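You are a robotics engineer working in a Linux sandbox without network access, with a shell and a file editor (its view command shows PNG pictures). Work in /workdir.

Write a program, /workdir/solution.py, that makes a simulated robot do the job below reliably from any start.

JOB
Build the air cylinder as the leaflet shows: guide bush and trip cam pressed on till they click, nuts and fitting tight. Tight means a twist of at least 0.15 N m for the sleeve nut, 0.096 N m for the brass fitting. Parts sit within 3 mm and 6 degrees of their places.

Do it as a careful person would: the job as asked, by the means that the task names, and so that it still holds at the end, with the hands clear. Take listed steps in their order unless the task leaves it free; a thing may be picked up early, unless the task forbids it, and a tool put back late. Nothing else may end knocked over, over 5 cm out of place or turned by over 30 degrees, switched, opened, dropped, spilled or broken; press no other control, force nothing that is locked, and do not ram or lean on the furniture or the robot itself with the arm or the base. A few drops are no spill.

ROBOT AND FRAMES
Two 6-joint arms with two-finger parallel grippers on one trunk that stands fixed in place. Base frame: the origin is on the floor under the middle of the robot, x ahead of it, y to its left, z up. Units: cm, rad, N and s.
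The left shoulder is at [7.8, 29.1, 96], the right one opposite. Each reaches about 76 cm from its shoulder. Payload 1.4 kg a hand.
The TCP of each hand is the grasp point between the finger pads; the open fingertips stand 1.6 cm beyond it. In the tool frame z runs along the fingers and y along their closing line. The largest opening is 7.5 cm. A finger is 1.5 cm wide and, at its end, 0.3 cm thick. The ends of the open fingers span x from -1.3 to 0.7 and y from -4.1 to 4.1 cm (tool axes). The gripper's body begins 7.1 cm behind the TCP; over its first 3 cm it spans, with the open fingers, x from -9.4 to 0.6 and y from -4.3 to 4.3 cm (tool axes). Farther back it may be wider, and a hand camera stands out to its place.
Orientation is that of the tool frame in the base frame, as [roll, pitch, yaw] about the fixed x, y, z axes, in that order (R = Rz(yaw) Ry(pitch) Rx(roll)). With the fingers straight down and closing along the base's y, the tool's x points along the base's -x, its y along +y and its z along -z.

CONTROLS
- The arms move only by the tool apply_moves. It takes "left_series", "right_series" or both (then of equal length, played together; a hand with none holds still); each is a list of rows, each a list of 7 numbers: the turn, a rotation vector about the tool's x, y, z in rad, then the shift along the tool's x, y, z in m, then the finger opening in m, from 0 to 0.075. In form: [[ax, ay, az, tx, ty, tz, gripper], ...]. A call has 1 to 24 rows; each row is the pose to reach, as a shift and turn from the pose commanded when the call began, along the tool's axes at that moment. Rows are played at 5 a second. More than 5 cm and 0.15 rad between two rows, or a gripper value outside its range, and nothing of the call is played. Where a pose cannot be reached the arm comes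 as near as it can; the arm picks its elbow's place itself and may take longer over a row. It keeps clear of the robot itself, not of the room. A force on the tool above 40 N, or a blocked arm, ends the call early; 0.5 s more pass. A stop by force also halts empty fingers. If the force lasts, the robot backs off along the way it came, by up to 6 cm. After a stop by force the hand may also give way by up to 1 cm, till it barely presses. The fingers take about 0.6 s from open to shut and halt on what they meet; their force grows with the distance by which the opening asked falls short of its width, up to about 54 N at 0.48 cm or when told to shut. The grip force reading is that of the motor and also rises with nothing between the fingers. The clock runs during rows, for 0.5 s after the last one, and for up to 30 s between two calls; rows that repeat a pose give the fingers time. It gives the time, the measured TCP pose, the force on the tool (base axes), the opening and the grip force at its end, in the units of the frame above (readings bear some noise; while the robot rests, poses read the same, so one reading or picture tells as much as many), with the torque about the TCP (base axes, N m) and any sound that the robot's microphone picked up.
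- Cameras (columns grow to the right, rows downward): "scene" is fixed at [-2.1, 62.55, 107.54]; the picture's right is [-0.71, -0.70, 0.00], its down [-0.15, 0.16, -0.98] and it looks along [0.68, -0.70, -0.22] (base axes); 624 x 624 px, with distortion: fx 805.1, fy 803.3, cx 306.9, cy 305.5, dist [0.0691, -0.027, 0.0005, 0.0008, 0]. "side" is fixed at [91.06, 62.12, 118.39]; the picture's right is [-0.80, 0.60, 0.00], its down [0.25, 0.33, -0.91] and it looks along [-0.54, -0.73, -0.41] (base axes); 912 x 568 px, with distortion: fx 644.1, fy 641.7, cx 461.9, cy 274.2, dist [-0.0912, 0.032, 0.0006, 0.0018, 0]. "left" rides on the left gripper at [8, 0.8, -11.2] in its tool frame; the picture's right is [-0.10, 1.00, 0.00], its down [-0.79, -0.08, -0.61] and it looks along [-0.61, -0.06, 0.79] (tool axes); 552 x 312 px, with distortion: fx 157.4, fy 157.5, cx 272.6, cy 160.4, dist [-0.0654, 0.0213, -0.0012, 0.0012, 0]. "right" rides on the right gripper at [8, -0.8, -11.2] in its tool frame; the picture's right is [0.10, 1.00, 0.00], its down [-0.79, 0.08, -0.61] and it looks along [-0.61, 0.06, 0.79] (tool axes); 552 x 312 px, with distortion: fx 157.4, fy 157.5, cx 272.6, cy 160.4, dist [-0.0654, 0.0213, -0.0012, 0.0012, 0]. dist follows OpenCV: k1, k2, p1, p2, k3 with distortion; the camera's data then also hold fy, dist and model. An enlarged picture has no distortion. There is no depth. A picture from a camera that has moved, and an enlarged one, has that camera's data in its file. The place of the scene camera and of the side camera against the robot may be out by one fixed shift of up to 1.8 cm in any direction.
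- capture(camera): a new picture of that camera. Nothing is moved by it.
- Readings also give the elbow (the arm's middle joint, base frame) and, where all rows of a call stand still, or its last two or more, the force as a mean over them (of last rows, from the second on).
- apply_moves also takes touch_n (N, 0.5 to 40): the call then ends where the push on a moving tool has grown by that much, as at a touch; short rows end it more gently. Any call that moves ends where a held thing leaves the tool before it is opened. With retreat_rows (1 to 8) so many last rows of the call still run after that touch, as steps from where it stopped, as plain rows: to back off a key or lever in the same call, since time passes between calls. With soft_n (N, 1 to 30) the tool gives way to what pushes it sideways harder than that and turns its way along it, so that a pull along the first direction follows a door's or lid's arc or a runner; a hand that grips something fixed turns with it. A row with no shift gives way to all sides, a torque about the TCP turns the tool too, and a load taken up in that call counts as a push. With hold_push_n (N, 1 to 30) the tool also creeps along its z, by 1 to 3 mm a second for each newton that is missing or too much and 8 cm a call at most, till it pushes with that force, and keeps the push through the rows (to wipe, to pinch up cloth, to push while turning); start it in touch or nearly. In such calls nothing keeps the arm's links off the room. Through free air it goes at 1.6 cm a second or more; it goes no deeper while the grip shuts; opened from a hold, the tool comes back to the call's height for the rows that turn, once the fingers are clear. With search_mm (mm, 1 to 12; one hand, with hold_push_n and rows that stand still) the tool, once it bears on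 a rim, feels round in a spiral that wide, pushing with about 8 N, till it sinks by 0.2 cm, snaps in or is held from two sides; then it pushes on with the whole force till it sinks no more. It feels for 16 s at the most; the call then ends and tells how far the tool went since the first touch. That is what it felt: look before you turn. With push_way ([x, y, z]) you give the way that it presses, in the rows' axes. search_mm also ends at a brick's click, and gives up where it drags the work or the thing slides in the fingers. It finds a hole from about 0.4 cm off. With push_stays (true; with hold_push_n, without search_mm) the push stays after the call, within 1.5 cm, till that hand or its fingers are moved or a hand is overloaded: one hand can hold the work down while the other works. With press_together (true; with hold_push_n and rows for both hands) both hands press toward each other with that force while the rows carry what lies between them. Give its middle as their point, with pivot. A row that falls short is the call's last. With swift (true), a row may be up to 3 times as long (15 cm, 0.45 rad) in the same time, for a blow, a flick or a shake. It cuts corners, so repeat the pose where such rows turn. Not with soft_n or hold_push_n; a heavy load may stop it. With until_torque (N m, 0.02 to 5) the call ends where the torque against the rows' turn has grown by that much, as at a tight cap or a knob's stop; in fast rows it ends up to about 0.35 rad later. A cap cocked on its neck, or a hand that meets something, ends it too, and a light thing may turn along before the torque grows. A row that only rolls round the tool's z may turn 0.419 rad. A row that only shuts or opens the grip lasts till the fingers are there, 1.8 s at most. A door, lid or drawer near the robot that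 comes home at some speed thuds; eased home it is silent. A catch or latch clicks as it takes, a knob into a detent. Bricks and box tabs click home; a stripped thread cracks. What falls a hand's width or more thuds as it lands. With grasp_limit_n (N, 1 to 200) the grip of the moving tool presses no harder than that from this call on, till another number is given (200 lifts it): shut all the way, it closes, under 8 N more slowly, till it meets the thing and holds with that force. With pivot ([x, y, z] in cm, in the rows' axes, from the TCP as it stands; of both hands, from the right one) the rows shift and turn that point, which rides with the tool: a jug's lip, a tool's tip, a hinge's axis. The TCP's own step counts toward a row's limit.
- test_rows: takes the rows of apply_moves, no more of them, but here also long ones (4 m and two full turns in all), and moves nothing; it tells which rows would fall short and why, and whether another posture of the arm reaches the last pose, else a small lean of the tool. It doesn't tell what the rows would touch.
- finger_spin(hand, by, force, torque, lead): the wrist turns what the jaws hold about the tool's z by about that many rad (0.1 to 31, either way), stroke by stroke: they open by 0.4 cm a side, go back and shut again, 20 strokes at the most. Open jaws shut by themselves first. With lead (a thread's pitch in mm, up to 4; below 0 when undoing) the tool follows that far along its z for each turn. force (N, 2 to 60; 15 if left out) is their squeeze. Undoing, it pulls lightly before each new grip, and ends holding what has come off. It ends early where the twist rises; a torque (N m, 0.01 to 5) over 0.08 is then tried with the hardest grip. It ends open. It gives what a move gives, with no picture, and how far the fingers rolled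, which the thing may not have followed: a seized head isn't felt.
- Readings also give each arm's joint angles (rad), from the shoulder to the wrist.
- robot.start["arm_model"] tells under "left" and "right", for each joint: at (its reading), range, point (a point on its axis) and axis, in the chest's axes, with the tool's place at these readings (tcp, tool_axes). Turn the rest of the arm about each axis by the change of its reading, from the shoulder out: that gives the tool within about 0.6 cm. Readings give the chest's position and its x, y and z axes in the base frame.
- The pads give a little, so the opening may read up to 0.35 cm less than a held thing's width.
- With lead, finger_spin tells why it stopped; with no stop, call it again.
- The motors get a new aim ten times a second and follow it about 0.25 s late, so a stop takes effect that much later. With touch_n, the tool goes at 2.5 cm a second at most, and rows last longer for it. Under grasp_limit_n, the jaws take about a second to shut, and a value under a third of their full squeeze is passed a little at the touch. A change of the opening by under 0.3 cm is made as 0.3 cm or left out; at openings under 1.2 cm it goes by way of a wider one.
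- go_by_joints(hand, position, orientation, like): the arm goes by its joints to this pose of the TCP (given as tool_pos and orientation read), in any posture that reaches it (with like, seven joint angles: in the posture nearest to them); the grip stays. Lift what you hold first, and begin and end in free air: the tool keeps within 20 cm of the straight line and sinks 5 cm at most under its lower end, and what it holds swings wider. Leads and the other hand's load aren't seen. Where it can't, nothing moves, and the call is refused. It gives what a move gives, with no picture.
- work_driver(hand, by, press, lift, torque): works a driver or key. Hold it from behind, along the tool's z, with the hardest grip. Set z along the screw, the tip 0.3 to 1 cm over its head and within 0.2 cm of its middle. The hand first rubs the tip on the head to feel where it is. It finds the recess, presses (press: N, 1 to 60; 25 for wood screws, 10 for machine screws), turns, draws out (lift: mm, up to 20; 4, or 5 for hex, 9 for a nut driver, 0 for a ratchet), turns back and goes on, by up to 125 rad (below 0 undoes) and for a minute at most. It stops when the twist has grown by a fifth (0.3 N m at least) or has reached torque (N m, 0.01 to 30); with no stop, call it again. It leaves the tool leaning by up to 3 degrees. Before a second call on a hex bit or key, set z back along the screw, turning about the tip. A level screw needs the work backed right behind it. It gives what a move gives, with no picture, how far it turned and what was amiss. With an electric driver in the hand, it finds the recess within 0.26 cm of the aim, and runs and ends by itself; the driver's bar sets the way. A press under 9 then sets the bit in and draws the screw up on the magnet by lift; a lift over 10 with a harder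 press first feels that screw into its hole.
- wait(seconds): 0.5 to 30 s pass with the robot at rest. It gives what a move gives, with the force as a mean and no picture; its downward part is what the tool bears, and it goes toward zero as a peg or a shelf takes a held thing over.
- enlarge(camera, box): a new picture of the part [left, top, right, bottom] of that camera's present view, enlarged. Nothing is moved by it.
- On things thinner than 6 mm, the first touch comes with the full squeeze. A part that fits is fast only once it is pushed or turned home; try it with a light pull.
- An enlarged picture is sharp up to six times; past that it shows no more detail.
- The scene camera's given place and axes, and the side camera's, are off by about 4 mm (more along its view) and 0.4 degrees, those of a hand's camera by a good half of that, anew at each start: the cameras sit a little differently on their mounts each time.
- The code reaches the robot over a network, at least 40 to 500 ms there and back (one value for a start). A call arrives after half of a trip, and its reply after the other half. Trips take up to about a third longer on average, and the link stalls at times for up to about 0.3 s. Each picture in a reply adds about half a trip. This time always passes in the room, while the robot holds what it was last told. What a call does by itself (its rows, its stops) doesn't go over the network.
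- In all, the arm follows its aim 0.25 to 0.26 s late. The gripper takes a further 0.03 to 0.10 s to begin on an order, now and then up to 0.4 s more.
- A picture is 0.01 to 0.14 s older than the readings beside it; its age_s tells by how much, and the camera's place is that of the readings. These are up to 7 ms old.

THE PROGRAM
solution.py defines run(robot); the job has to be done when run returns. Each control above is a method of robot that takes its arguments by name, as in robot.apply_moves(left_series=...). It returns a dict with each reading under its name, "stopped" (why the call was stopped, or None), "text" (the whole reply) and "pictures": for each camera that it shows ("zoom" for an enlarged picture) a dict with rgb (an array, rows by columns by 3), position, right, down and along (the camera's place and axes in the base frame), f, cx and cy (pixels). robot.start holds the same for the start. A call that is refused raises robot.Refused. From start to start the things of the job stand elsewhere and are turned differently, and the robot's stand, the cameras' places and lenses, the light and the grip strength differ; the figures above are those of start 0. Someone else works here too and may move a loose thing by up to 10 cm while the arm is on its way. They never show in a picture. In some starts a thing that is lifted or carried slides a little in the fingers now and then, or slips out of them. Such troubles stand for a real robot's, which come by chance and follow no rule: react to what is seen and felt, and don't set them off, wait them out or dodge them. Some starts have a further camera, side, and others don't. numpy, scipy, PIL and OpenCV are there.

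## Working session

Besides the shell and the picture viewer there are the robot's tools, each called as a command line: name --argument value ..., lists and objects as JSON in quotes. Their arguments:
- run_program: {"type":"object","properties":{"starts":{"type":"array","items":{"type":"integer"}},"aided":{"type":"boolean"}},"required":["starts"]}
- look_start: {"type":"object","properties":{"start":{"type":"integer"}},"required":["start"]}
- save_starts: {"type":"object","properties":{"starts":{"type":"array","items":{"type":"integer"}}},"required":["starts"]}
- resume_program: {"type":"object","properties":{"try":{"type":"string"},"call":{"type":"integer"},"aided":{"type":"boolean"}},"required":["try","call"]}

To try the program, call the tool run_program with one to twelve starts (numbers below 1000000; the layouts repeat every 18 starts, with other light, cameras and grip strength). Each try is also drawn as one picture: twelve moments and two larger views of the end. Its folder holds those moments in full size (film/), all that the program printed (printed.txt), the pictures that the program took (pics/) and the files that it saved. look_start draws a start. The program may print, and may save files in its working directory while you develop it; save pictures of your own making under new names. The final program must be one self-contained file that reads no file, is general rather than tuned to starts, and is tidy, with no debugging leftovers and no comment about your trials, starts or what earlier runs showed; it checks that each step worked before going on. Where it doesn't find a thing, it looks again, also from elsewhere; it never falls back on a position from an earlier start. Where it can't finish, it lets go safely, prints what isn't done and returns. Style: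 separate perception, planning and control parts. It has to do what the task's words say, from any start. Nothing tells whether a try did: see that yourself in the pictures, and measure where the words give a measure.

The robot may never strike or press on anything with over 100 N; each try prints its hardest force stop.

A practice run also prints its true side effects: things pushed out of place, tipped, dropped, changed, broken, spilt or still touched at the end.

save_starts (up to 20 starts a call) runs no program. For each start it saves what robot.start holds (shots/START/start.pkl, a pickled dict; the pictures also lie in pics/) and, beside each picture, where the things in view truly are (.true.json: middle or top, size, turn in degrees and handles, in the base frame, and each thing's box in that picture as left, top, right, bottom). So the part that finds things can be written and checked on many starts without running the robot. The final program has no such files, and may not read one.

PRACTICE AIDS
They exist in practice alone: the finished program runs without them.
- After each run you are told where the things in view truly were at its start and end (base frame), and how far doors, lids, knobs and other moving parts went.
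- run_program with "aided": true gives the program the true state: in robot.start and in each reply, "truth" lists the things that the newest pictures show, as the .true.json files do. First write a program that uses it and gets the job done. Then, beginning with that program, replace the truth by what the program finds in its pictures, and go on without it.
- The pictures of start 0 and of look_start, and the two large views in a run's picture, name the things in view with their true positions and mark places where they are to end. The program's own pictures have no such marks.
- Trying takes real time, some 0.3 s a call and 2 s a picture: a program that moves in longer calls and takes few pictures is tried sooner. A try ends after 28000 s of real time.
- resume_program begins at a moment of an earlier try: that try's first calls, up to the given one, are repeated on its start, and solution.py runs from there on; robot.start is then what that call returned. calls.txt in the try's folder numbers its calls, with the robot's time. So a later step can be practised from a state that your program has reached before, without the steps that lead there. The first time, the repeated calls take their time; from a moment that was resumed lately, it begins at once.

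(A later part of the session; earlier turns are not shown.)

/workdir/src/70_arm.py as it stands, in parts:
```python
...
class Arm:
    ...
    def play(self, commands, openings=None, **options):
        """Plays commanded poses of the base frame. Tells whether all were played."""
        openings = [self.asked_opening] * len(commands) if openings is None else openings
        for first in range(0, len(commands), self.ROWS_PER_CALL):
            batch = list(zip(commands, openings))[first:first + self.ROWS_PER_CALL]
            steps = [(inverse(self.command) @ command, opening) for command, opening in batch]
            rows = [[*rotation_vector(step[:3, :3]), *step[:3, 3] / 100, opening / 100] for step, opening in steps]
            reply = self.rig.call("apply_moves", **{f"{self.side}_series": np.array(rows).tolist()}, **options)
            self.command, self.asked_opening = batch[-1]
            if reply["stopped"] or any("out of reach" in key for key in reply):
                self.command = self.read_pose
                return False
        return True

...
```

```bash
cd /workdir; grep -v "find \|hand \|travel" runs/012_start52/log.txt | cut -c1-230
```

```text
   3    4 #1    reply: None {"right joints allow a turn about the tool's z of": [2.094, -2.094]}
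   4    6 #2    reply: None {"left joints allow a turn about the tool's z of": [2.269, -1.92]}
   7    7 #4    reply: None {"left joints allow a turn about the tool's z of": [2.269, -1.92]}
   8    9 #6    reply: None {"left joints allow a turn about the tool's z of": [2.269, -1.92]}
  11   11 #8    reply: None {"left joints allow a turn about the tool's z of": [2.269, -1.92]}
  19   17 #14    reply: None {"left joints allow a turn about the tool's z of": [0.873, -3.316]}
  26   23 #19    reply: None {"left joints allow a turn about the tool's z of": [2.793, -1.396]}
  36   28 #24    reply: None {"left joints allow a turn about the tool's z of": [2.094, -2.094]}
  39   32 #25    reply: None {"right joints allow a turn about the tool's z of": [1.92, -2.269]}
  41   34 #27    reply: None {"right joints allow a turn about the tool's z of": [1.92, -2.269]}
  43   35 #29    reply: None {"right joints allow a turn about the tool's z of": [1.92, -2.269]}
  46   38 #31    reply: None {"right joints allow a turn about the tool's z of": [1.92, -2.269]}
  55   43 #37    reply: None {"right joints allow a turn about the tool's z of": [2.443, -1.745]}
  61   48 #43    reply: None {"right joints allow a turn about the tool's z of": [1.222, -2.793]}
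  68   54 #48    reply: None {"right joints allow a turn about the tool's z of": [2.094, -2.094]}
  79   54 #51 fixed scene share 0.71 found 1204 [-0.282 -0.47  -0.176 -0.003 -0.005  0.007]
  91   54 #54 fixed side share 0.69 found 1486 [-0.009  0.061 -0.547 -0.001  0.001  0.001]
  98   54 #54 room (array([-54.187,  -0.935, -74.743]), 0.63, 860) (array([ 2.862, 32.638,  0.171]), 0.71, 473) (array([16.679,  6.829,  0.229]), 0.75, 1343)
 128   54 #54 STATE 0
 136   54 #54 PLAN buffer ring 13.5 [l t49 l50 r2 c0.1 at [11.7 14.2  0.5]] [l t50 l50 r2 c0.1 at [-14.5 -15.    0.5]]
 154   88 #55    reply: None {"left joints allow a turn about the tool's z of": [2.094, -2.094]}
 159   94 #56    reply: None {"left joints allow a turn about the tool's z of": [1.745, -2.443]}
 164   94 #60 lying buffer ring merit 1.18 n 1061 [-0.006  0.012  0.027 -0.003 -0.005  0.001] | at [11.69 14.21  0.51] tilt 0.2 | true [11.7 14.2  0.5] tilt 0
 165   96 #61    reply: None {"left joints allow a turn about the tool's z of": [1.745, -2.443]}
 166   97 #62    reply: None {"left joints allow a turn about the tool's z of": [1.745, -2.269]}
 167   98 #63    reply: None {"left joints allow a turn about the tool's z of": [1.745, -2.269]}
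 168   99 #64    reply: None {"left joints allow a turn about the tool's z of": [1.745, -2.269]}
 169  100 #65    reply: None {"left joints allow a turn about the tool's z of": [1.745, -2.269]}
 170  101 #66    reply: None {"left joints allow a turn about the tool's z of": [1.745, -2.269]}
 170  101 #66 settle left [2.7, 1.4, 2.4, 1.8, 1.4, 1.4, 0.9] left [-1.292  0.811 -4.021  9.331 -1.789  1.014] trim [-1.021 -3.46   1.024 -0.163 -5.176 -2.656]
 171  103 #67    reply: None {"left joints allow a turn about the tool's z of": [1.745, -2.269]}
 172  104 #68    reply: None {"left joints allow a turn about the tool's z of": [1.745, -2.269]}
 173  105 #69    reply: None {"left joints allow a turn about the tool's z of": [1.745, -2.269]}
 174  106 #70    reply: None {"left joints allow a turn about the tool's z of": [1.745, -2.269]}
 174  106 #70 settle left [3.7, 2.0, 1.3, 0.4] left [ 0.857 -1.257  2.58  -2.135  4.039  0.144] trim [ 0.838 -1.026  6.701 -5.455  2.751 -0.993]
 179  108 #71    reply: None {"left joints allow a turn about the tool's z of": [1.745, -2.269]}
 180  109 #72    reply: None {"left joints allow a turn about the tool's z of": [1.745, -2.269]}
 180  109 #72 grip buffer ring width 3.01 of 3.20 force 8.0
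 182  110 #73    reply: None {"left joints allow a turn about the tool's z of": [1.745, -2.269]}
 190  116 #74    reply: None {"left joints allow a turn about the tool's z of": [1.92, -2.094]}
 195  120 #75    reply: None {"left joints allow a turn about the tool's z of": [2.967, -1.222]}
 204  120 #79 held buffer ring merit 1.11 n 632 [-0.035 -0.004 -0.002 -0.001  0.005  0.001] spread 0.005 | at [-14.54 -14.81   2.82] tilt 0.7 | true [-14.5 -14.8   2.8] tilt 1
 205  122 #80    reply: None {"left joints allow a turn about the tool's z of": [2.967, -1.222]}
 206  124 #81    reply: None {"left joints allow a turn about the tool's z of": [2.967, -1.222]}
 206  124 #81 settle left [2.7, 1.9, 0.6] left [ 0.948 -0.136 -0.907  4.153  2.641  0.311] trim [-0.961  0.216  1.008 -4.171 -4.682  0.676]
 209  125 #82    reply: None {"left joints allow a turn about the tool's z of": [2.967, -1.222]}
 210  126 #83    reply: None {"left joints allow a turn about the tool's z of": [2.967, -1.222]}
 212  127 #84    reply: None {"left joints allow a turn about the tool's z of": [2.967, -1.222]}
 213  128 #85    reply: None {"left joints allow a turn about the tool's z of": [2.967, -1.222]}
 215  129 #86    reply: None {"left joints allow a turn about the tool's z of": [2.967, -1.222]}
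 216  130 #87    reply: None {"left joints allow a turn about the tool's z of": [2.967, -1.222]}
 216  130 #87 settle left [0.8, 0.8, 1.5, 0.7, 0.7, 0.3] left [ 0.827  0.419 -3.996  6.969  2.398  0.7  ] trim [ 0.319 -2.82   5.063 -4.742  1.876 -2.883]
 217  131 #88    reply: None {"left joints allow a turn about the tool's z of": [2.967, -1.222]}
 217  131 #88 lowered True miss [ 0.041  0.023  0.099 -0.003 -0.003  0.001] force [0.8, 1.3, 0.5]
 219  132 #89    reply: None {"left joints allow a turn about the tool's z of": [2.967, -1.222]}
 221  134 #90    reply: None {"left joints allow a turn about the tool's z of": [2.967, -1.222]}
 227  134 #94 lying buffer ring merit 1.27 n 984 [ 0.077 -0.039 -0.007 -0.001 -0.005  0.001] | at [-14.42 -15.04   0.49] tilt 0.3 | true [-14.4 -15.    0.5] tilt 0
 235  134 #94 PLAN buffer ring 9.7 [r t52 l53 r6 c0.1 at [-14.4 -15.    0.5]] [r t52 l53 r2 c1.4 at [ 0.  -6.2  3.6]]
 241  144 #95    reply: None {"right joints allow a turn about the tool's z of": [2.094, -2.094]}
 246  149 #96    reply: None {"left joints allow a turn about the tool's z of": [2.094, -1.92]}
 247  151 #97    reply: None {"left joints allow a turn about the tool's z of": [2.094, -2.094]}
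 250  155 #98    reply: None {"right joints allow a turn about the tool's z of": [2.443, -1.745]}
 257  155 #102 lying buffer ring merit 1.18 n 1061 [-0.003  0.     0.002  0.002  0.001  0.   ] | at [-14.43 -15.04   0.5 ] tilt 0.2 | true [-14.4 -15.    0.5] tilt 0
 258  158 #103    reply: None {"right joints allow a turn about the tool's z of": [2.443, -1.745]}
 258  158 #103 settle right [1.7, 0.5] left [-3.46   2.082  0.496 -4.152 -5.156 -0.178] trim [ 1.224 -6.268  1.862  3.675  2.501 -3.276]
 260  160 #104    reply: None {"right joints allow a turn about the tool's z of": [2.443, -1.745]}
 261  161 #105    reply: None {"right joints allow a turn about the tool's z of": [2.443, -1.745]}
 261  161 #105 settle right [1.8, 0.3] left [-1.123 -0.247 -4.055  8.284 -4.691  0.093] trim [ -0.489   6.183   1.804 -13.237  -1.411  -2.426]
 262  162 #106    reply: None {"right joints allow a turn about the tool's z of": [2.443, -1.745]}
 262  163 #107    reply: None {"right joints allow a turn about the tool's z of": [2.443, -1.745]}
 262  163 #107 settle right [1.1, 0.3] left [-0.833 -1.517 -3.325  8.167 -3.342  0.5  ] trim [-3.12   2.849 -3.6    0.565 -5.965 -3.136]
 264  166 #108    reply: None {"right joints allow a turn about the tool's z of": [2.443, -1.745]}
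 267  167 #109    reply: None {"right joints allow a turn about the tool's z of": [2.443, -1.745]}
 267  167 #109 grip buffer ring width 3.01 of 3.20 force 8.3
 270  169 #110    reply: None {"right joints allow a turn about the tool's z of": [2.443, -1.745]}
 275  172 #111    reply: None {"right joints allow a turn about the tool's z of": [3.316, -0.873]}
 285  172 #115 held buffer ring merit 1.14 n 649 [ 0.027 -0.037 -0.05  -0.008  0.004  0.01 ] spread 0.006 | at [ 0.28 -6.53  6.18] tilt 0.7 | true [ 0.2 -6.5  6.2] tilt 1
 287  175 #116    reply: None {"right joints allow a turn about the tool's z of": [3.316, -0.873]}
 288  176 #117    reply: None {"right joints allow a turn about the tool's z of": [3.316, -0.873]}
 288  176 #117 settle right [4.3, 1.1, 0.6] left [-0.484  0.163 -0.005 -1.376  2.099  4.051] trim [  1.166  -8.14   10.98  -11.838  -1.295   2.655]
 291  178 #118    reply: None {"right joints allow a turn about the tool's z of": [3.316, -0.873]}
 292  179 #119    reply: None {"right joints allow a turn about the tool's z of": [3.316, -0.873]}
 293  180 #120    reply: None {"right joints allow a turn about the tool's z of": [3.316, -0.873]}
 294  181 #121    reply: None {"right joints allow a turn about the tool's z of": [3.316, -0.873]}
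 295  182 #122    reply: None {"right joints allow a turn about the tool's z of": [3.316, -0.873]}
 297  183 #123    reply: None {"right joints allow a turn about the tool's z of": [3.316, -0.873]}
 297  183 #123 settle right [3.8, 1.9, 1.1, 1.0, 0.8, 0.1] left [-0.126 -1.429  3.511 -4.721 -0.638  1.295] trim [ 1.054 -1.388  2.855 -8.025 -0.534  1.429]
 298  184 #124    reply: None {"right joints allow a turn about the tool's z of": [3.316, -0.873]}
 298  184 #124 lowered True miss [ 0.057  0.014  0.177 -0.001 -0.     0.002] force [1.2, 0.3, 0.6]
 300  185 #125    reply: None {"right joints allow a turn about the tool's z of": [3.316, -0.873]}
 302  186 #126    reply: None {"right joints allow a turn about the tool's z of": [3.316, -0.873]}
 308  186 #130 lying buffer ring merit 1.20 n 848 [-0.011  0.065  0.062  0.001 -0.    -0.   ] | at [-0.01 -6.13  3.7 ] tilt 0.1 | true [ 0.  -6.1  3.7] tilt 0
 317  186 #130 PLAN buffer ring 4.5 [r t50 l-50 r2 c1.4 at [-0.  -6.1  3.7]] [r t49 l-50 r12 c2.6 at [0.  0.  4.4]]
 334  202 #131    reply: None {"right joints allow a turn about the tool's z of": [0.873, -3.142]}
 337  204 #132    reply: None {"right joints allow a turn about the tool's z of": [0.349, -0.349]}
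 344  204 #136 lying buffer ring merit 1.12 n 751 [-0.002 -0.017 -0.004 -0.005  0.001 -0.   ] | at [-0.01 -6.15  3.7 ] tilt 0.2 | true [ 0.  -6.1  3.7] tilt 0
 345  207 #137    reply: None {"right joints allow a turn about the tool's z of": [0.349, -0.349]}
 345  207 #137 settle right [2.6, 0.3] left [ 0.248 -1.243  3.095 -2.775 -1.331 -1.45 ] trim [ 0.395 -1.028  2.72  -1.964  3.602  5.712]
 347  208 #138    reply: None {"right joints allow a turn about the tool's z of": [0.349, -0.349]}
 348  210 #139    reply: None {"right joints allow a turn about the tool's z of": [0.349, -0.349]}
 349  211 #140    reply: None {"right joints allow a turn about the tool's z of": [0.349, -0.349]}
 349  212 #141    reply: None {"right joints allow a turn about the tool's z of": [0.349, -0.349]}
 350  212 #142    reply: None {"right joints allow a turn about the tool's z of": [0.349, -0.349]}
 351  213 #143    reply: None {"right joints allow a turn about the tool's z of": [0.349, -0.349]}
 353  214 #144    reply: None {"right joints allow a turn about the tool's z of": [0.349, -0.349]}
 354  215 #145    reply: None {"right joints allow a turn about the tool's z of": [0.349, -0.349]}
 355  216 #146    reply: None {"right joints allow a turn about the tool's z of": [0.349, -0.349]}
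 355  216 #146 settle right [1.6, 0.9, 2.1, 2.3, 3.3, 1.0, 2.4, 1.4] left [ 1.59  -2.409  5.717 -4.252  3.625 -0.376] trim [-0.334 -2.306  4.185 -7.326 -0.477  2.994]
 357  219 #147    reply: None {"right joints allow a turn about the tool's z of": [0.349, -0.349]}
 359  220 #148    reply: None {"right joints allow a turn about the tool's z of": [0.349, -0.349]}
 359  220 #148 grip buffer ring width 2.98 of 3.20 force 9.7
 361  221 #149    reply: None {"right joints allow a turn about the tool's z of": [0.349, -0.349]}
 370  227 #150    reply: None {"right joints allow a turn about the tool's z of": [1.745, -2.269]}
 378  232 #151    reply: None {"right joints allow a turn about the tool's z of": [0.524, -0.175]}
 379  233 #152    reply: None {"right joints allow a turn about the tool's z of": [0.524, -0.175]}
 386  233 #156 held buffer ring merit 0.74 n 396 [-0.252 -0.026 -0.002  0.033 -0.004  0.04 ] spread 0.016 | at [ 0.03  0.07 16.93] tilt 3.7 | true [ 0.   0.1 16.9] tilt 1
 389  237 #157    reply: None {"right joints allow a turn about the tool's z of": [0.349, -0.175]}
 389  237 #157 settle right [1.1, 0.4] left [ -0.061  10.542 -20.807  18.07    2.356   8.085] trim [  0.567  -7.119  15.66  -11.858   4.193  -8.761]
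 396  242 #158    reply: None {"right joints allow a turn about the tool's z of": [0.698, -0.175]}
 399  243 #159    reply: None {"right joints allow a turn about the tool's z of": [0.698, -0.175]}
 400  244 #160    reply: None {"right joints allow a turn about the tool's z of": [0.698, -0.175]}
 401  245 #161    reply: None {"right joints allow a turn about the tool's z of": [0.698, -0.175]}
 402  246 #162    reply: None {"right joints allow a turn about the tool's z of": [0.698, -0.175]}
 404  246 #163    reply: None {"right joints allow a turn about the tool's z of": [0.698, -0.175]}
 405  247 #164    reply: None {"right joints allow a turn about the tool's z of": [0.698, -0.175]}
 407  248 #165    reply: None {"right joints allow a turn about the tool's z of": [0.698, -0.175]}
 408  249 #166    reply: None {"right joints allow a turn about the tool's z of": [0.698, -0.175]}
 408  249 #166 settle right [1.5, 1.3, 0.4, 1.7, 1.8, 1.4, 1.0, 1.3] left [ -1.119  -8.719  15.024 -14.428  -2.416  -7.742] trim [ 0.808 -0.078 -1.604  0.873  3.392  0.812]
 415  249 #170 held buffer ring merit 0.93 n 280 [-0.029  0.022  0.122 -0.029  0.028 -0.033] spread 0.017 | at [ 0.03 -0.05  4.59] tilt 3.2 | true [ 0.  -0.   4.7] tilt 3
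 418  252 #171    reply: None {"right joints allow a turn about the tool's z of": [0.873, -0.175]}
 419  253 #172    reply: None {"right joints allow a turn about the tool's z of": [0.698, -0.175]}
 420  254 #173    reply: None {"right joints allow a turn about the tool's z of": [0.873, -0.175]}
 422  255 #174    reply: None {"right joints allow a turn about the tool's z of": [0.873, -0.175]}
 423  256 #175    reply: None {"right joints allow a turn about the tool's z of": [0.873, -0.175]}
 424  257 #176    reply: None {"right joints allow a turn about the tool's z of": [0.873, -0.175]}
 426  258 #177    reply: None {"right joints allow a turn about the tool's z of": [0.873, -0.175]}
 427  259 #178    reply: None {"right joints allow a turn about the tool's z of": [0.873, -0.175]}
 427  259 #178 settle right [2.3, 1.4, 1.5, 1.3, 1.1, 1.7, 1.4, 3.0] left [ 0.875 -0.251 -4.345  2.058  0.528  0.332] trim [-1.263  1.664  0.805  1.837  3.834 -1.813]
 429  260 #179    reply: None {"right joints allow a turn about the tool's z of": [0.873, -0.175]}
 429  260 #179 lowered True miss [-0.052 -0.072 -0.041 -0.003  0.003 -0.   ] force [-1.9, -1.8, -0.1]
< truncated lines 142-254 >
...94 settle left [1.5, 1.3, 2.3, 0.8, 0.7, 2.0, 1.2, 0.9] left [ 1.879 -5.348  7.251 -5.838  1.912 -0.666] trim [-0.873  3.535 -6.753 -5.822  0.688 -0.458]
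 641  403 #298 held piston merit 0.91 n 1233 [-0.022  0.002 -0.004 -0.001  0.003  0.001] spread 0.015 | at [-0.03 -0.04 18.26] tilt 0.5 | true [ 0.  -0.1 18.1] tilt 1
 644  406 #299    reply: None {"left joints allow a turn about the tool's z of": [1.745, -2.269]}
 645  407 #300    reply: None {"left joints allow a turn about the tool's z of": [1.745, -2.269]}
 646  408 #301    reply: None {"left joints allow a turn about the tool's z of": [1.745, -2.269]}
 647  409 #302    reply: None {"left joints allow a turn about the tool's z of": [1.745, -2.269]}
 648  410 #303    reply: None {"left joints allow a turn about the tool's z of": [1.745, -2.269]}
 649  411 #304    reply: None {"left joints allow a turn about the tool's z of": [1.745, -2.269]}
 650  412 #305    reply: None {"left joints allow a turn about the tool's z of": [1.745, -2.269]}
 651  413 #306    reply: None {"left joints allow a turn about the tool's z of": [1.745, -2.269]}
 651  413 #306 settle left [0.6, 1.5, 0.5, 1.4, 1.9, 2.7, 3.0, 3.2] left [-0.702 -0.418 -1.178 -0.104 -3.349 -0.369] trim [ 2.899  1.192 -4.153 -5.653  9.147  0.829]
 661  418 #307    reply: None {"left joints allow a turn about the tool's z of": [1.745, -2.269]}
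 661  418 #307 lowered True miss [ 0.021  0.07   0.062 -0.002  0.003 -0.003] force [0.1, 0.6, 2.5]
 664  419 #308    reply: None {"left joints allow a turn about the tool's z of": [1.745, -2.269]}
 666  423 #309    reply: None {"left joints allow a turn about the tool's z of": [1.745, -2.269]}
 670  423 #313 lying piston merit 0.98 n 345 [-0.067 -0.137 -0.056 -0.023 -0.011  0.   ] | at [-0.07 -0.14 10.44] tilt 1.5 | true [-0.1 -0.  10.4] tilt 0
 670  423 #313 STATE 3
 674  423 #313 PLAN spring 2.9 [l t39 l40 r2 c0.1 at [-10.1  19.6   3. ]] [l t40 l40 r11 c2.4 at [ 0.  0. 10.]]
 677  430 #314    reply: None {"left joints allow a turn about the tool's z of": [1.745, -2.269]}
 680  435 #315    reply: None {"left joints allow a turn about the tool's z of": [3.84, -0.175]}
 685  435 #319 lying spring merit 0.76 n 745 [ 0.037 -0.054 -0.054 -0.047 -0.023 -0.001] | at [-10.06  19.53   2.92] tilt 176.6 | true [-10.1  19.6   3. ] tilt 0
 686  438 #320    reply: None {"left joints allow a turn about the tool's z of": [3.84, -0.175]}
 686  439 #321    reply: None {"left joints allow a turn about the tool's z of": [3.84, -0.175]}
 686  439 #321 settle left [6.5, 1.0, 0.7] left [-0.138 -1.228  1.272 -3.892  3.44   5.257] trim [ 0.792 -5.389  6.89  -5.006  2.102  0.237]
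 687  441 #322    reply: None {"left joints allow a turn about the tool's z of": [3.84, -0.175]}
 688  442 #323    reply: None {"left joints allow a turn about the tool's z of": [3.84, -0.175]}
 689  442 #324    reply: None {"left joints allow a turn about the tool's z of": [3.84, -0.175]}
 689  443 #325    reply: None {"left joints allow a turn about the tool's z of": [3.84, -0.175]}
 690  444 #326    reply: None {"left joints allow a turn about the tool's z of": [3.84, -0.175]}
 691  445 #327    reply: None {"left joints allow a turn about the tool's z of": [3.84, -0.175]}
 691  446 #328    reply: None {"left joints allow a turn about the tool's z of": [3.84, -0.175]}
 692  447 #329    reply: None {"left joints allow a turn about the tool's z of": [3.84, -0.175]}
 693  448 #330    reply: None {"left joints allow a turn about the tool's z of": [3.84, -0.175]}
 693  448 #330 settle left [3.5, 1.2, 0.8, 1.4, 0.8, 0.7, 0.6, 0.6] left [-0.728 -1.599  0.353 -0.144  1.95   0.27 ] trim [ 0.96  -1.182  3.232 -1.055 -0.701 -0.299]
 695  450 #331    reply: None {"left joints allow a turn about the tool's z of": [3.84, -0.175]}
 698  451 #332    reply: None {"left joints allow a turn about the tool's z of": [3.84, -0.175]}
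 698  451 #332 grip spring width 2.33 of 2.40 force 11.1
 701  453 #333    reply: None {"left joints allow a turn about the tool's z of": [3.84, -0.175]}
 705  458 #334    reply: None {"left joints allow a turn about the tool's z of": [1.745, -2.269]}
 711  458 #338 held spring merit 0.63 n 574 [-0.092 -0.049  0.168  0.032 -0.151 -0.02 ] spread 0.016 | at [-0.03 -0.08 21.08] tilt 8.7 | true [-0.1  0.1 21.2] tilt 2
 716  466 #339    reply: None {"left joints allow a turn about the tool's z of": [1.745, -2.269]}
 721  470 #340    reply: None {"left joints allow a turn about the tool's z of": [1.745, -2.269]}
 722  471 #341    reply: None {"left joints allow a turn about the tool's z of": [1.745, -2.269]}
 722  472 #342    reply: None {"left joints allow a turn about the tool's z of": [1.745, -2.269]}
 723  473 #343    reply: None {"left joints allow a turn about the tool's z of": [1.745, -2.269]}
 724  474 #344    reply: None {"left joints allow a turn about the tool's z of": [1.745, -2.269]}
 725  474 #345    reply: None {"left joints allow a turn about the tool's z of": [1.745, -2.269]}
 726  476 #346    reply: None {"left joints allow a turn about the tool's z of": [1.745, -2.269]}
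 727  476 #347    reply: None {"left joints allow a turn about the tool's z of": [1.745, -2.269]}
 727  476 #347 settle left [5.1, 427.4, 431.8, 434.8, 432.9, 431.7, 431.7, 432.9] left [   -1.359  1295.701 -2663.684  1367.807    -2.898     0.939] trim [ -2.46   -2.315   3.495 -11.974  -6.233  -0.463]
 728  478 #348    reply: None {"left joints allow a turn about the tool's z of": [1.745, -2.269]}
 729  479 #349    reply: None {"left joints allow a turn about the tool's z of": [1.745, -2.269]}
 730  480 #350    reply: None {"left joints allow a turn about the tool's z of": [1.745, -2.269]}
 730  481 #351    reply: None {"left joints allow a turn about the tool's z of": [1.745, -2.269]}
 731  482 #352    reply: None {"left joints allow a turn about the tool's z of": [1.745, -2.269]}
 732  483 #353    reply: None {"left joints allow a turn about the tool's z of": [1.745, -2.269]}
 732  484 #354    reply: None {"left joints allow a turn about the tool's z of": [1.745, -2.269]}
 733  485 #355    reply: None {"left joints allow a turn about the tool's z of": [1.745, -2.269]}
 734  486 #356    reply: None {"left joints allow a turn about the tool's z of": [1.745, -2.269]}
 734  486 #356 settle left [427.8, 425.8, 426.6, 426.7, 426.7, 426.6, 426.1, 425.6] left [    6.12   1258.054 -2581.557  1324.64      8.875    -2.998] trim [ 0.004 -3.085  3.707 -7.259  1.171 -0.313]
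 737  486 #359 held spring merit 0.75 n 315 [ 0.049  0.055 -0.011 -0.028  0.055  0.02 ] spread 0.007 | at [-8.59  4.49 60.07] tilt 71.8 | true [-8.7  4.8 60.2] tilt 69
 742  492 #360    reply: None {"left joints allow a turn about the tool's z of": [1.745, -2.269]}
 745  496 #361    reply: None {"left joints allow a turn about the tool's z of": [1.745, -2.269]}
 746  497 #362    reply: None {"left joints allow a turn about the tool's z of": [1.745, -2.269]}
 747  498 #363    reply: None {"left joints allow a turn about the tool's z of": [1.745, -2.269]}
 748  499 #364    reply: None {"left joints allow a turn about the tool's z of": [1.745, -2.269]}
 749  500 #365    reply: None {"left joints allow a turn about the tool's z of": [1.745, -2.269]}
 750  501 #366    reply: None {"left joints allow a turn about the tool's z of": [1.745, -2.269]}
 751  502 #367    reply: None {"left joints allow a turn about the tool's z of": [1.745, -2.269]}
 752  503 #368    reply: None {"left joints allow a turn about the tool's z of": [1.745, -2.269]}
 752  503 #368 settle left [427.6, 4.2, 3.5, 1.4, 2.0, 2.0, 0.5, 1.7] left [-0.307 -5.219 11.626 -7.271  2.976  1.934] trim [  0.604  -7.359  15.006 -11.089  -1.526  -7.064]
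 766  508 #369    reply: None {"left joints allow a turn about the tool's z of": [1.745, -2.269]}
 771  510 #370    reply: None {"left joints allow a turn about the tool's z of": [1.745, -2.269]}
 771  510 #370 lowered True miss [ 0.049  0.034  0.165 -0.004 -0.004  0.005] force [0.3, -0.7, 0.0]
 774  511 #371    reply: None {"left joints allow a turn about the tool's z of": [1.745, -2.269]}
 777  515 #372    reply: None {"left joints allow a turn about the tool's z of": [1.745, 0.0]}
 781  515 #376 lying spring merit 1.30 n 83 [ 0.012 -0.08  -0.074  0.052 -0.08   0.001] | at [ 0.01 -0.08  8.38] tilt 5.5 | true [-0.1 -0.1  8.6] tilt 0
 782  515 #376 STATE 4
 782  515 #376 PLAN front cap 0.7 [l t39 l40 r2 c0.1 at [-2.9 14.8  1.6]] [l t40 l40 r7 c0.6 at [ 0.   0.  12.8]]
 783  518 #377    reply: None {"left joints allow a turn about the tool's z of": [1.745, 0.0]}
 786  522 #378    reply: None {"left joints allow a turn about the tool's z of": [1.222, -2.967]}
 790  522 #382 lying front cap merit 0.96 n 1994 [ 0.011 -0.022  0.004 -0.002 -0.001 -0.001] | at [-2.89 14.78  1.59] tilt 0.1 | true [-2.9 14.8  1.6] tilt 0
 791  525 #383    reply: None {"left joints allow a turn about the tool's z of": [1.222, -2.967]}
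 792  526 #384    reply: None {"left joints allow a turn about the tool's z of": [1.222, -2.967]}
 793  527 #385    reply: None {"left joints allow a turn about the tool's z of": [1.222, -2.967]}
 793  528 #386    reply: None {"left joints allow a turn about the tool's z of": [1.222, -2.967]}
 793  528 #386 settle left [1.7, 1.3, 1.1, 1.1, 0.1] left [ 0.831  0.556 -0.102 -0.846  1.306 -3.957] trim [ 0.412 -3.423  5.361 -5.41   2.543 -2.739]
 794  530 #387    reply: None {"left joints allow a turn about the tool's z of": [1.222, -2.967]}
 795  531 #388    reply: None {"left joints allow a turn about the tool's z of": [1.222, -2.967]}
 795  531 #388 settle left [2.9, 0.4] left [ -0.554   4.433 -10.693  15.535   0.663   5.36 ] trim [  2.043  -1.492   9.632 -13.494   3.962  -6.063]
 797  532 #389    reply: None {"left joints allow a turn about the tool's z of": [1.222, -2.967]}
 800  534 #390    reply: None {"left joints allow a turn about the tool's z of": [1.222, -2.967]}
 800  534 #390 grip front cap width 5.78 of 5.80 force 25.0
 802  535 #391    reply: None {"left joints allow a turn about the tool's z of": [1.222, -2.967]}
 806  540 #392    reply: None {"left joints allow a turn about the tool's z of": [2.618, -1.571]}
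 812  540 #396 held front cap merit 0.75 n 1819 [-0.004  0.005 -0.022 -0.009  0.002 -0.006] spread 0.003 | at [-0.1   0.12 19.58] tilt 0.8 | true [-0.1  0.1 19.6] tilt 1
 819  549 #397    reply: None {"left joints allow a turn about the tool's z of": [1.396, -2.618]}
 823  553 #398    reply: None {"left joints allow a turn about the tool's z of": [0.873, -2.967]}
 824  554 #399    reply: None {"left joints allow a turn about the tool's z of": [0.873, -3.142]}
 825  555 #400    reply: None {"left joints allow a turn about the tool's z of": [0.873, -2.967]}
 826  556 #401    reply: None {"left joints allow a turn about the tool's z of": [0.873, -2.967]}
 827  557 #402    reply: None {"left joints allow a turn about the tool's z of": [0.873, -2.967]}
 828  558 #403    reply: None {"left joints allow a turn about the tool's z of": [0.873, -2.967]}
 829  559 #404    reply: None {"left joints allow a turn about the tool's z of": [0.873, -3.142]}
 830  560 #405    reply: None {"left joints allow a turn about the tool's z of": [0.873, -2.967]}
 830  560 #405 settle left [2.8, 395.6, 399.5, 402.9, 401.9, 400.2, 399.7, 402.6] left [    0.508  1349.083 -2772.607  1420.907     3.186    -0.238] trim [  3.316  -1.774  -0.361 -28.28    6.054   8.493]
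 832  562 #406    reply: None {"left joints allow a turn about the tool's z of": [0.873, -3.142]}
 833  563 #407    reply: None {"left joints allow a turn about the tool's z of": [0.873, -3.142]}
 834  564 #408    reply: None {"left joints allow a turn about the tool's z of": [0.873, -3.142]}
 834  564 #409    reply: None {"left joints allow a turn about the tool's z of": [0.873, -3.142]}
 835  565 #410    reply: None {"left joints allow a turn about the tool's z of": [0.873, -3.142]}
 836  566 #411    reply: None {"left joints allow a turn about the tool's z of": [0.873, -3.142]}
 838  567 #412    reply: None {"left joints allow a turn about the tool's z of": [0.873, -3.142]}
 839  568 #413    reply: None {"left joints allow a turn about the tool's z of": [0.873, -3.142]}
 840  569 #414    reply: None {"left joints allow a turn about the tool's z of": [0.873, -3.142]}
 840  569 #414 settle left [397.7, 397.9, 400.0, 399.2, 398.3, 399.8, 399.1, 399.4] left [   -1.196  1311.769 -2698.475  1387.975    -0.962     1.731] trim [ -1.837  -4.765   2.562 -31.251  -6.207   4.244]
 843  569 #417 held front cap merit 0.88 n 1083 [-0.073 -0.01   0.095  0.01  -0.     0.007] spread 0.005 | at [-10.07   3.93  56.26] tilt 77.0 | true [-10.    4.1  56.3] tilt 77
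 845  572 #418    reply: None {"left joints allow a turn about the tool's z of": [0.873, -2.967]}
 846  573 #419    reply: None {"left joints allow a turn about the tool's z of": [0.873, -2.967]}
 847  574 #420    reply: None {"left joints allow a turn about the tool's z of": [0.873, -2.967]}
 848  575 #421    reply: None {"left joints allow a turn about the tool's z of": [0.873, -2.967]}
 849  576 #422    reply: None {"left joints allow a turn about the tool's z of": [0.873, -2.967]}
 850  577 #423    reply: None {"left joints allow a turn about the tool's z of": [0.873, -2.967]}
 851  578 #424    reply: None {"left joints allow a turn about the tool's z of": [0.873, -2.967]}
 852  579 #425    reply: None {"left joints allow a turn about the tool's z of": [0.873, -2.967]}
 852  579 #425 settle left [398.3, 396.9, 395.0, 395.5, 396.5, 397.9, 396.4, 395.0] left [   -0.321  1296.42  -2668.346  1374.211    -0.181     5.123] trim [ -1.145  -6.38    0.765 -25.762  -6.965   9.287]
 860  584 #426    reply: None {"left joints allow a turn about the tool's z of": [0.873, -3.142]}
 867  589 #427    reply: None {"left joints allow a turn about the tool's z of": [0.873, -3.142]}
 875  594 #428    reply: None {"left joints allow a turn about the tool's z of": [0.873, -3.142]}
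 882  599 #429    reply: None {"left joints allow a turn about the tool's z of": [0.873, -3.142]}
 896  605 #430    reply: stopped in row 22 (left hand): the force on the tool changed by as much as was asked; the commanded pose now lies on the row's line, as far along as the tool got {"left joints allow a turn about the tool's
 896  605 #430 lowered False miss [ 0.876 -1.527  3.349 -0.1   -0.095 -0.036] force [0.0, 0.9, 3.0]
 901  606 #431    reply: None {"left joints allow a turn about the tool's z of": [0.873, -0.175]}
 905  612 #432    reply: None {"left joints allow a turn about the tool's z of": [0.873, -3.142]}
 909  617 #433    reply: None {"left joints allow a turn about the tool's z of": [0.873, -3.142]}
 913  621 #434    reply: None {"left joints allow a turn about the tool's z of": [0.873, -3.142]}
 918  621 #437 lying front cap merit 0.28 n 1306 [-0.178 -0.21   0.154  0.243 -0.174  0.327] | at [-0.18 -0.21 12.95] tilt 17.1 | true [ 0.9 -0.8 15.7] tilt 7
 918  621 #437 STATE 5
```

View /workdir/runs/012_start52/film.png

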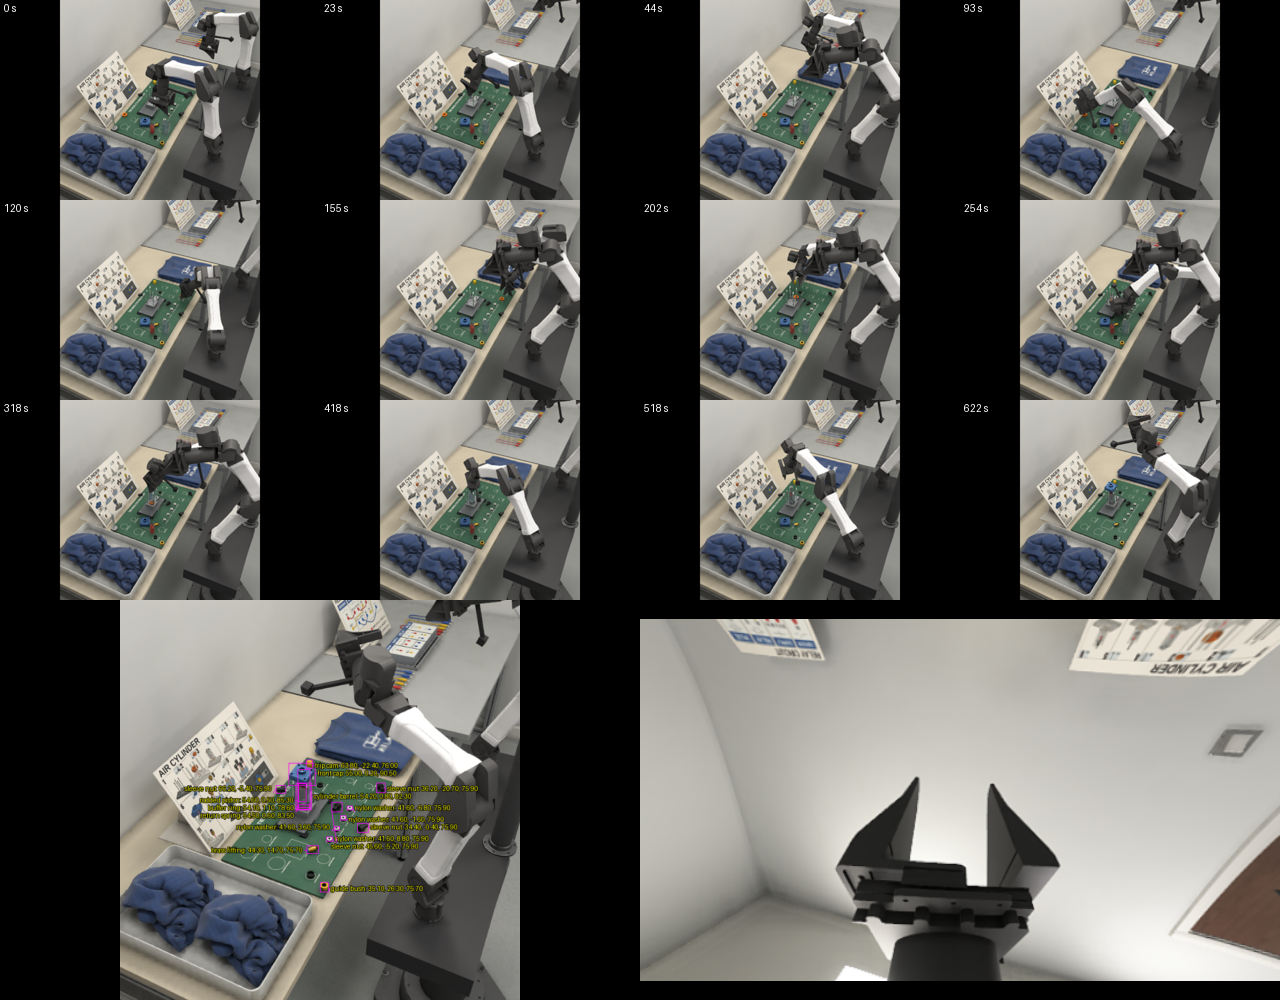

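```bash
cd /workdir && sed -i "s/extra = {k: v for k, v in reply.items() if not k.startswith((\"left_\", \"right_\") + known)}/extra = {k: v for k, v in reply.items() if not k.startswith((\"left_\", \"right_\") + known) and 'joints allow' not in k}/" dev/note.py && awk '$1>=297 && $1<=307 || $1>=138 && $1<=146' runs/012_start52/trace.txt | sed 's/ None {.*//; s/apply_moves//' | cut -c1-200; grep -v "find \|hand \|travel\|reply\|settle" runs/012_start46/log.txt | cut -c1-200 | tail -32
```

```text
138 208.5  right 5 [ 0.     0.     0.    -1.823  0.068  1.484  4.6  ] {} pos [54.34, -6.03, 80.16] F [-4.9, -0.4, 1.6] T [0.02, 0.0, 0.03] w 4.62 0.1
139 209.5  right 1 [-0.002  0.001 -0.003 -0.106  0.055  0.098  4.6  ] {} pos [54.45, -6.01, 80.08] F [-4.2, -0.4, 0.7] T [-0.02, -0.01, 0.04] w 4.62 0.0
140 210.6  right 1 [ 0.     0.001 -0.    -0.047 -0.06   0.047  4.6  ] {} pos [54.3, -5.99, 79.82] F [4.8, -0.1, -1.2] T [-0.02, 0.01, 0.03] w 4.62 0.0
141 211.5  right 1 [-0.002 -0.001 -0.001  0.132  0.08  -0.151  4.6  ] {} pos [54.55, -6.04, 80.18] F [-3.1, 0.3, 0.7] T [0.02, 0.0, 0.03] w 4.62 0.0
142 212.5  right 1 [ 0.002  0.001  0.002 -0.098 -0.155  0.146  4.6  ] {} pos [54.26, -6.01, 79.71] F [1.9, 0.1, -0.4] T [0.0, 0.06, -0.02] w 4.62 0.1
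143 213.4  right 1 [-0.002  0.001 -0.002  0.227  0.119 -0.209  4.6  ] {} pos [54.33, -6.0, 80.1] F [0.3, -0.5, -0.7] T [-0.03, 0.02, -0.01] w 4.62 0.1
144 214.4  right 1 [-0.001  0.001 -0.001 -0.079  0.059  0.035  4.6  ] {} pos [54.51, -5.98, 80.22] F [-2.0, 0.3, 0.8] T [0.01, 0.02, 0.0] w 4.62 0.0
145 215.4  right 1 [ 0.003  0.002  0.003 -0.17  -0.122  0.119  4.6  ] {} pos [54.3, -6.04, 79.91] F [-3.8, 0.5, 0.9] T [-0.05, -0.04, 0.01] w 4.62 0.1
146 216.4  right 1 [-0.002 -0.004 -0.004  0.093  0.09  -0.056  4.6  ] {} pos [54.45, -6.06, 80.09] F [-2.8, -0.5, 1.3] T [0.01, 0.02, 0.0] w 4.62 0.1
299 406.3  left 1 [ 0.002 -0.008 -0.002  0.005  0.057 -0.044  0.   ] {} pos [53.97, 1.52, 96.44] F [1.7, -1.2, -0.8] T [-0.01, -0.01, -0.01] w 1.14 30.2
300 407.3  left 1 [ 0.003 -0.007 -0.    -0.085  0.015 -0.088  0.   ] {} pos [54.0, 1.56, 96.53] F [2.3, -0.6, -0.1] T [-0.01, 0.02, 0.0] w 1.14 30.5
301 408.4  left 1 [ 0.002  0.002  0.    -0.036 -0.034 -0.009  0.   ] {} pos [54.06, 1.5, 96.66] F [-4.2, 1.5, -2.7] T [-0.02, 0.0, 0.05] w 1.14 30.7
302 409.3  left 1 [-0.006  0.004 -0.001  0.111 -0.037  0.04   0.   ] {} pos [53.88, 1.52, 96.44] F [3.5, -1.7, -0.2] T [0.01, 0.02, -0.02] w 1.14 30.6
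303 410.2  left 1 [-0.006 -0.001 -0.    -0.134  0.08  -0.048  0.   ] {} pos [54.12, 1.47, 96.75] F [-4.9, 2.3, -3.0] T [0.0, -0.04, 0.05] w 1.14 30.8
304 411.2  left 1 [ 0.007  0.001 -0.002  0.218 -0.06   0.07   0.   ] {} pos [53.86, 1.63, 96.33] F [1.9, -1.2, -0.5] T [0.03, 0.01, -0.01] w 1.14 30.3
305 412.1  left 1 [ 0.002 -0.003  0.002 -0.273  0.018 -0.077  0.   ] {} pos [54.07, 1.42, 96.82] F [-2.8, 0.9, -1.7] T [0.01, 0.01, 0.01] w 1.14 30.7
306 413.1  left 1 [0.004 0.005 0.    0.262 0.011 0.124 0.   ] {} pos [53.96, 1.52, 96.5] F [-2.2, 1.0, -2.5] T [0.02, -0.02, -0.01] w 1.14 30.7
307 417.8  left 20 [-0.001  0.    -0.     4.831 -0.005  6.116  0.   ] {'touch_n': 15} pos [53.98, 1.56, 88.83] F [0.1, 0.6, 2.5] T [0.08, 0.08, -0.03] w 1.14 30.8
 251  119 #99 PLAN buffer ring 8.2 [r t15 l-15 r2 c0.0 at [-14.5  14.9   0.5]] [r t14 l-15 r2 c1.1 at [ 0.  -6.2  3.6]]
 286  152 #107 lying buffer ring merit 1.10 n 1247 [ 0.001 -0.007 -0.001 -0.001 -0.001 -0.   ] | at [-14.46  14.88   0.49] tilt 0.1 | true [-14.5  14.9   0.5] tilt 0
 310  165 #119 grip buffer ring width 3.02 of 3.20 force 8.9
 332  173 #126 held buffer ring merit 0.83 n 743 [-0.004 -0.043 -0.005  0.011  0.     0.003] spread 0.003 | at [ 0.14 -6.49  6.25] tilt 0.9 | true [ 0.2 -6.4  6.2] tilt 0
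 352  186 #139 lowered True miss [-0.111  0.009  0.068 -0.001 -0.    -0.003] force [0.2, -0.2, 2.3]
 362  189 #145 lying buffer ring merit 1.04 n 1134 [-0.107  0.082  0.064 -0.001 -0.004  0.001] | at [-0.11 -6.12  3.7 ] tilt 0.2 | true [-0.1 -6.1  3.7] tilt 0
 379  189 #145 PLAN buffer ring 3.8 [r t42 l-43 r2 c1.2 at [-0.1 -6.1  3.7]] [r t42 l-42 r12 c1.9 at [0.  0.  4.4]]
 410  210 #150 lying buffer ring merit 1.03 n 918 [ 0.005 -0.02  -0.005 -0.007  0.001  0.   ] | at [-0.1  -6.14  3.7 ] tilt 0.5 | true [-0.1 -6.1  3.7] tilt 0
 424  222 #160 grip buffer ring width 3.04 of 3.20 force 7.4
 445  232 #167 held buffer ring merit 0.94 n 695 [ 0.138  0.047 -0.129 -0.005 -0.003 -0.004] spread 0.002 | at [-0.09  0.16 17.08] tilt 0.3 | true [-0.1  0.2 17.1] tilt 0
 474  249 #184 held buffer ring merit 0.83 n 680 [ 0.032 -0.023  0.007 -0.003  0.02  -0.003] spread 0.003 | at [-0.11 -0.24  4.59] tilt 1.3 | true [-0.1 -0.2  4.6] tilt 2
 487  258 #193 lowered True miss [ 0.088  0.16   0.203 -0.001 -0.002  0.004] force [-1.0, -1.4, 0.8]
 498  262 #199 lying buffer ring merit 1.09 n 648 [ 0.018  0.027 -0.101  0.    -0.002 -0.   ] | at [0.02 0.03 3.7 ] tilt 0.1 | true [0.  0.  3.7] tilt 0
 498  262 #199 STATE 1
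 503  262 #199 PLAN barrel 2.6 [l t29 l30 r4 c0.0 at [ 3.6 24.5  4.1]] [l t29 l30 r10 c2.5 at [ 0.   0.  10.4]]
 523  281 #207 lying barrel merit 1.04 n 1312 [-0.014  0.016  0.04  -0.005  0.     0.   ] | at [ 3.6  24.51  4.19] tilt 0.3 | true [ 3.6 24.5  4.2] tilt 0
 535  293 #218 grip barrel width 4.34 of 4.40 force 14.1
 552  300 #224 held barrel merit 1.10 n 1311 [-0.026 -0.005 -0.138  0.002  0.002 -0.001] spread 0.003 | at [ 0.12  0.12 20.58] tilt 0.2 | true [ 0.1  0.1 20.6] tilt 0
 574  312 #238 held barrel merit 0.99 n 1147 [ 0.009  0.002  0.025  0.     0.    -0.   ] spread 0.003 | at [-0.27 -0.02 10.57] tilt 0.5 | true [-0.2  0.  10.5] tilt 1
 581  317 #243 lowered True miss [ 0.043 -0.014  0.073  0.001  0.002 -0.001] force [0.1, -0.2, 0.3]
 596  326 #255 lying barrel merit 1.05 n 1193 [-0.037 -0.011 -0.15   0.002 -0.001 -0.001] | at [-0.04 -0.01  7.35] tilt 0.1 | true [0.  0.  7.4] tilt 0
 596  326 #255 STATE 2
 597  326 #255 PLAN piston 0.1 [l t29 l30 r4 c0.0 at [11.1 16.4  6.3]] [l t29 l30 r12 c0.0 at [ 0.   0.  10.5]]
 608  334 #261 lying piston merit 0.76 n 1821 [-0.011  0.025  0.019 -0.005  0.001  0.001] | at [11.1  16.42  6.32] tilt 0.1 | true [11.1 16.4  6.2] tilt 0
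 626  351 #276 grip piston width 1.13 of 1.16 force 24.9
 638  356 #282 held piston merit 0.81 n 1567 [-0.033  0.041  0.026  0.001  0.004 -0.001] spread 0.004 | at [ 0.06  0.17 22.33] tilt 0.6 | true [ 0.1  0.2 22.2] tilt 1
 659  371 #300 held piston merit 0.77 n 1413 [-0.07  -0.013 -0.038 -0.002 -0.003  0.001] spread 0.004 | at [-0.03 -0.16 18.38] tilt 0.3 | true [ 0.  -0.1 18.3] tilt 0
 675  384 #309 lowered True miss [ 0.037  0.005  0.229  0.    -0.005 -0.001] force [0.3, -0.1, -1.4]
 685  389 #315 lying piston merit 0.93 n 405 [-0.039  0.05  -0.095 -0.001  0.     0.001] | at [-0.04  0.05 10.4 ] tilt 0.1 | true [ 0.   0.1 10.4] tilt 0
 685  389 #315 STATE 3
 691  389 #315 PLAN spring 2.6 [r t19 l20 r2 c0.0 at [-19.1  21.5   2.9]] [r t20 l20 r10 c2.2 at [ 0.   0.  10.6]]
 708  410 #323 lying spring merit 0.56 n 893 [ 0.004  0.117 -0.103  0.055  0.019  0.   ] | at [-19.1   21.62   2.84] tilt 3.6 | true [-19.1  21.5   3. ] tilt 0
```

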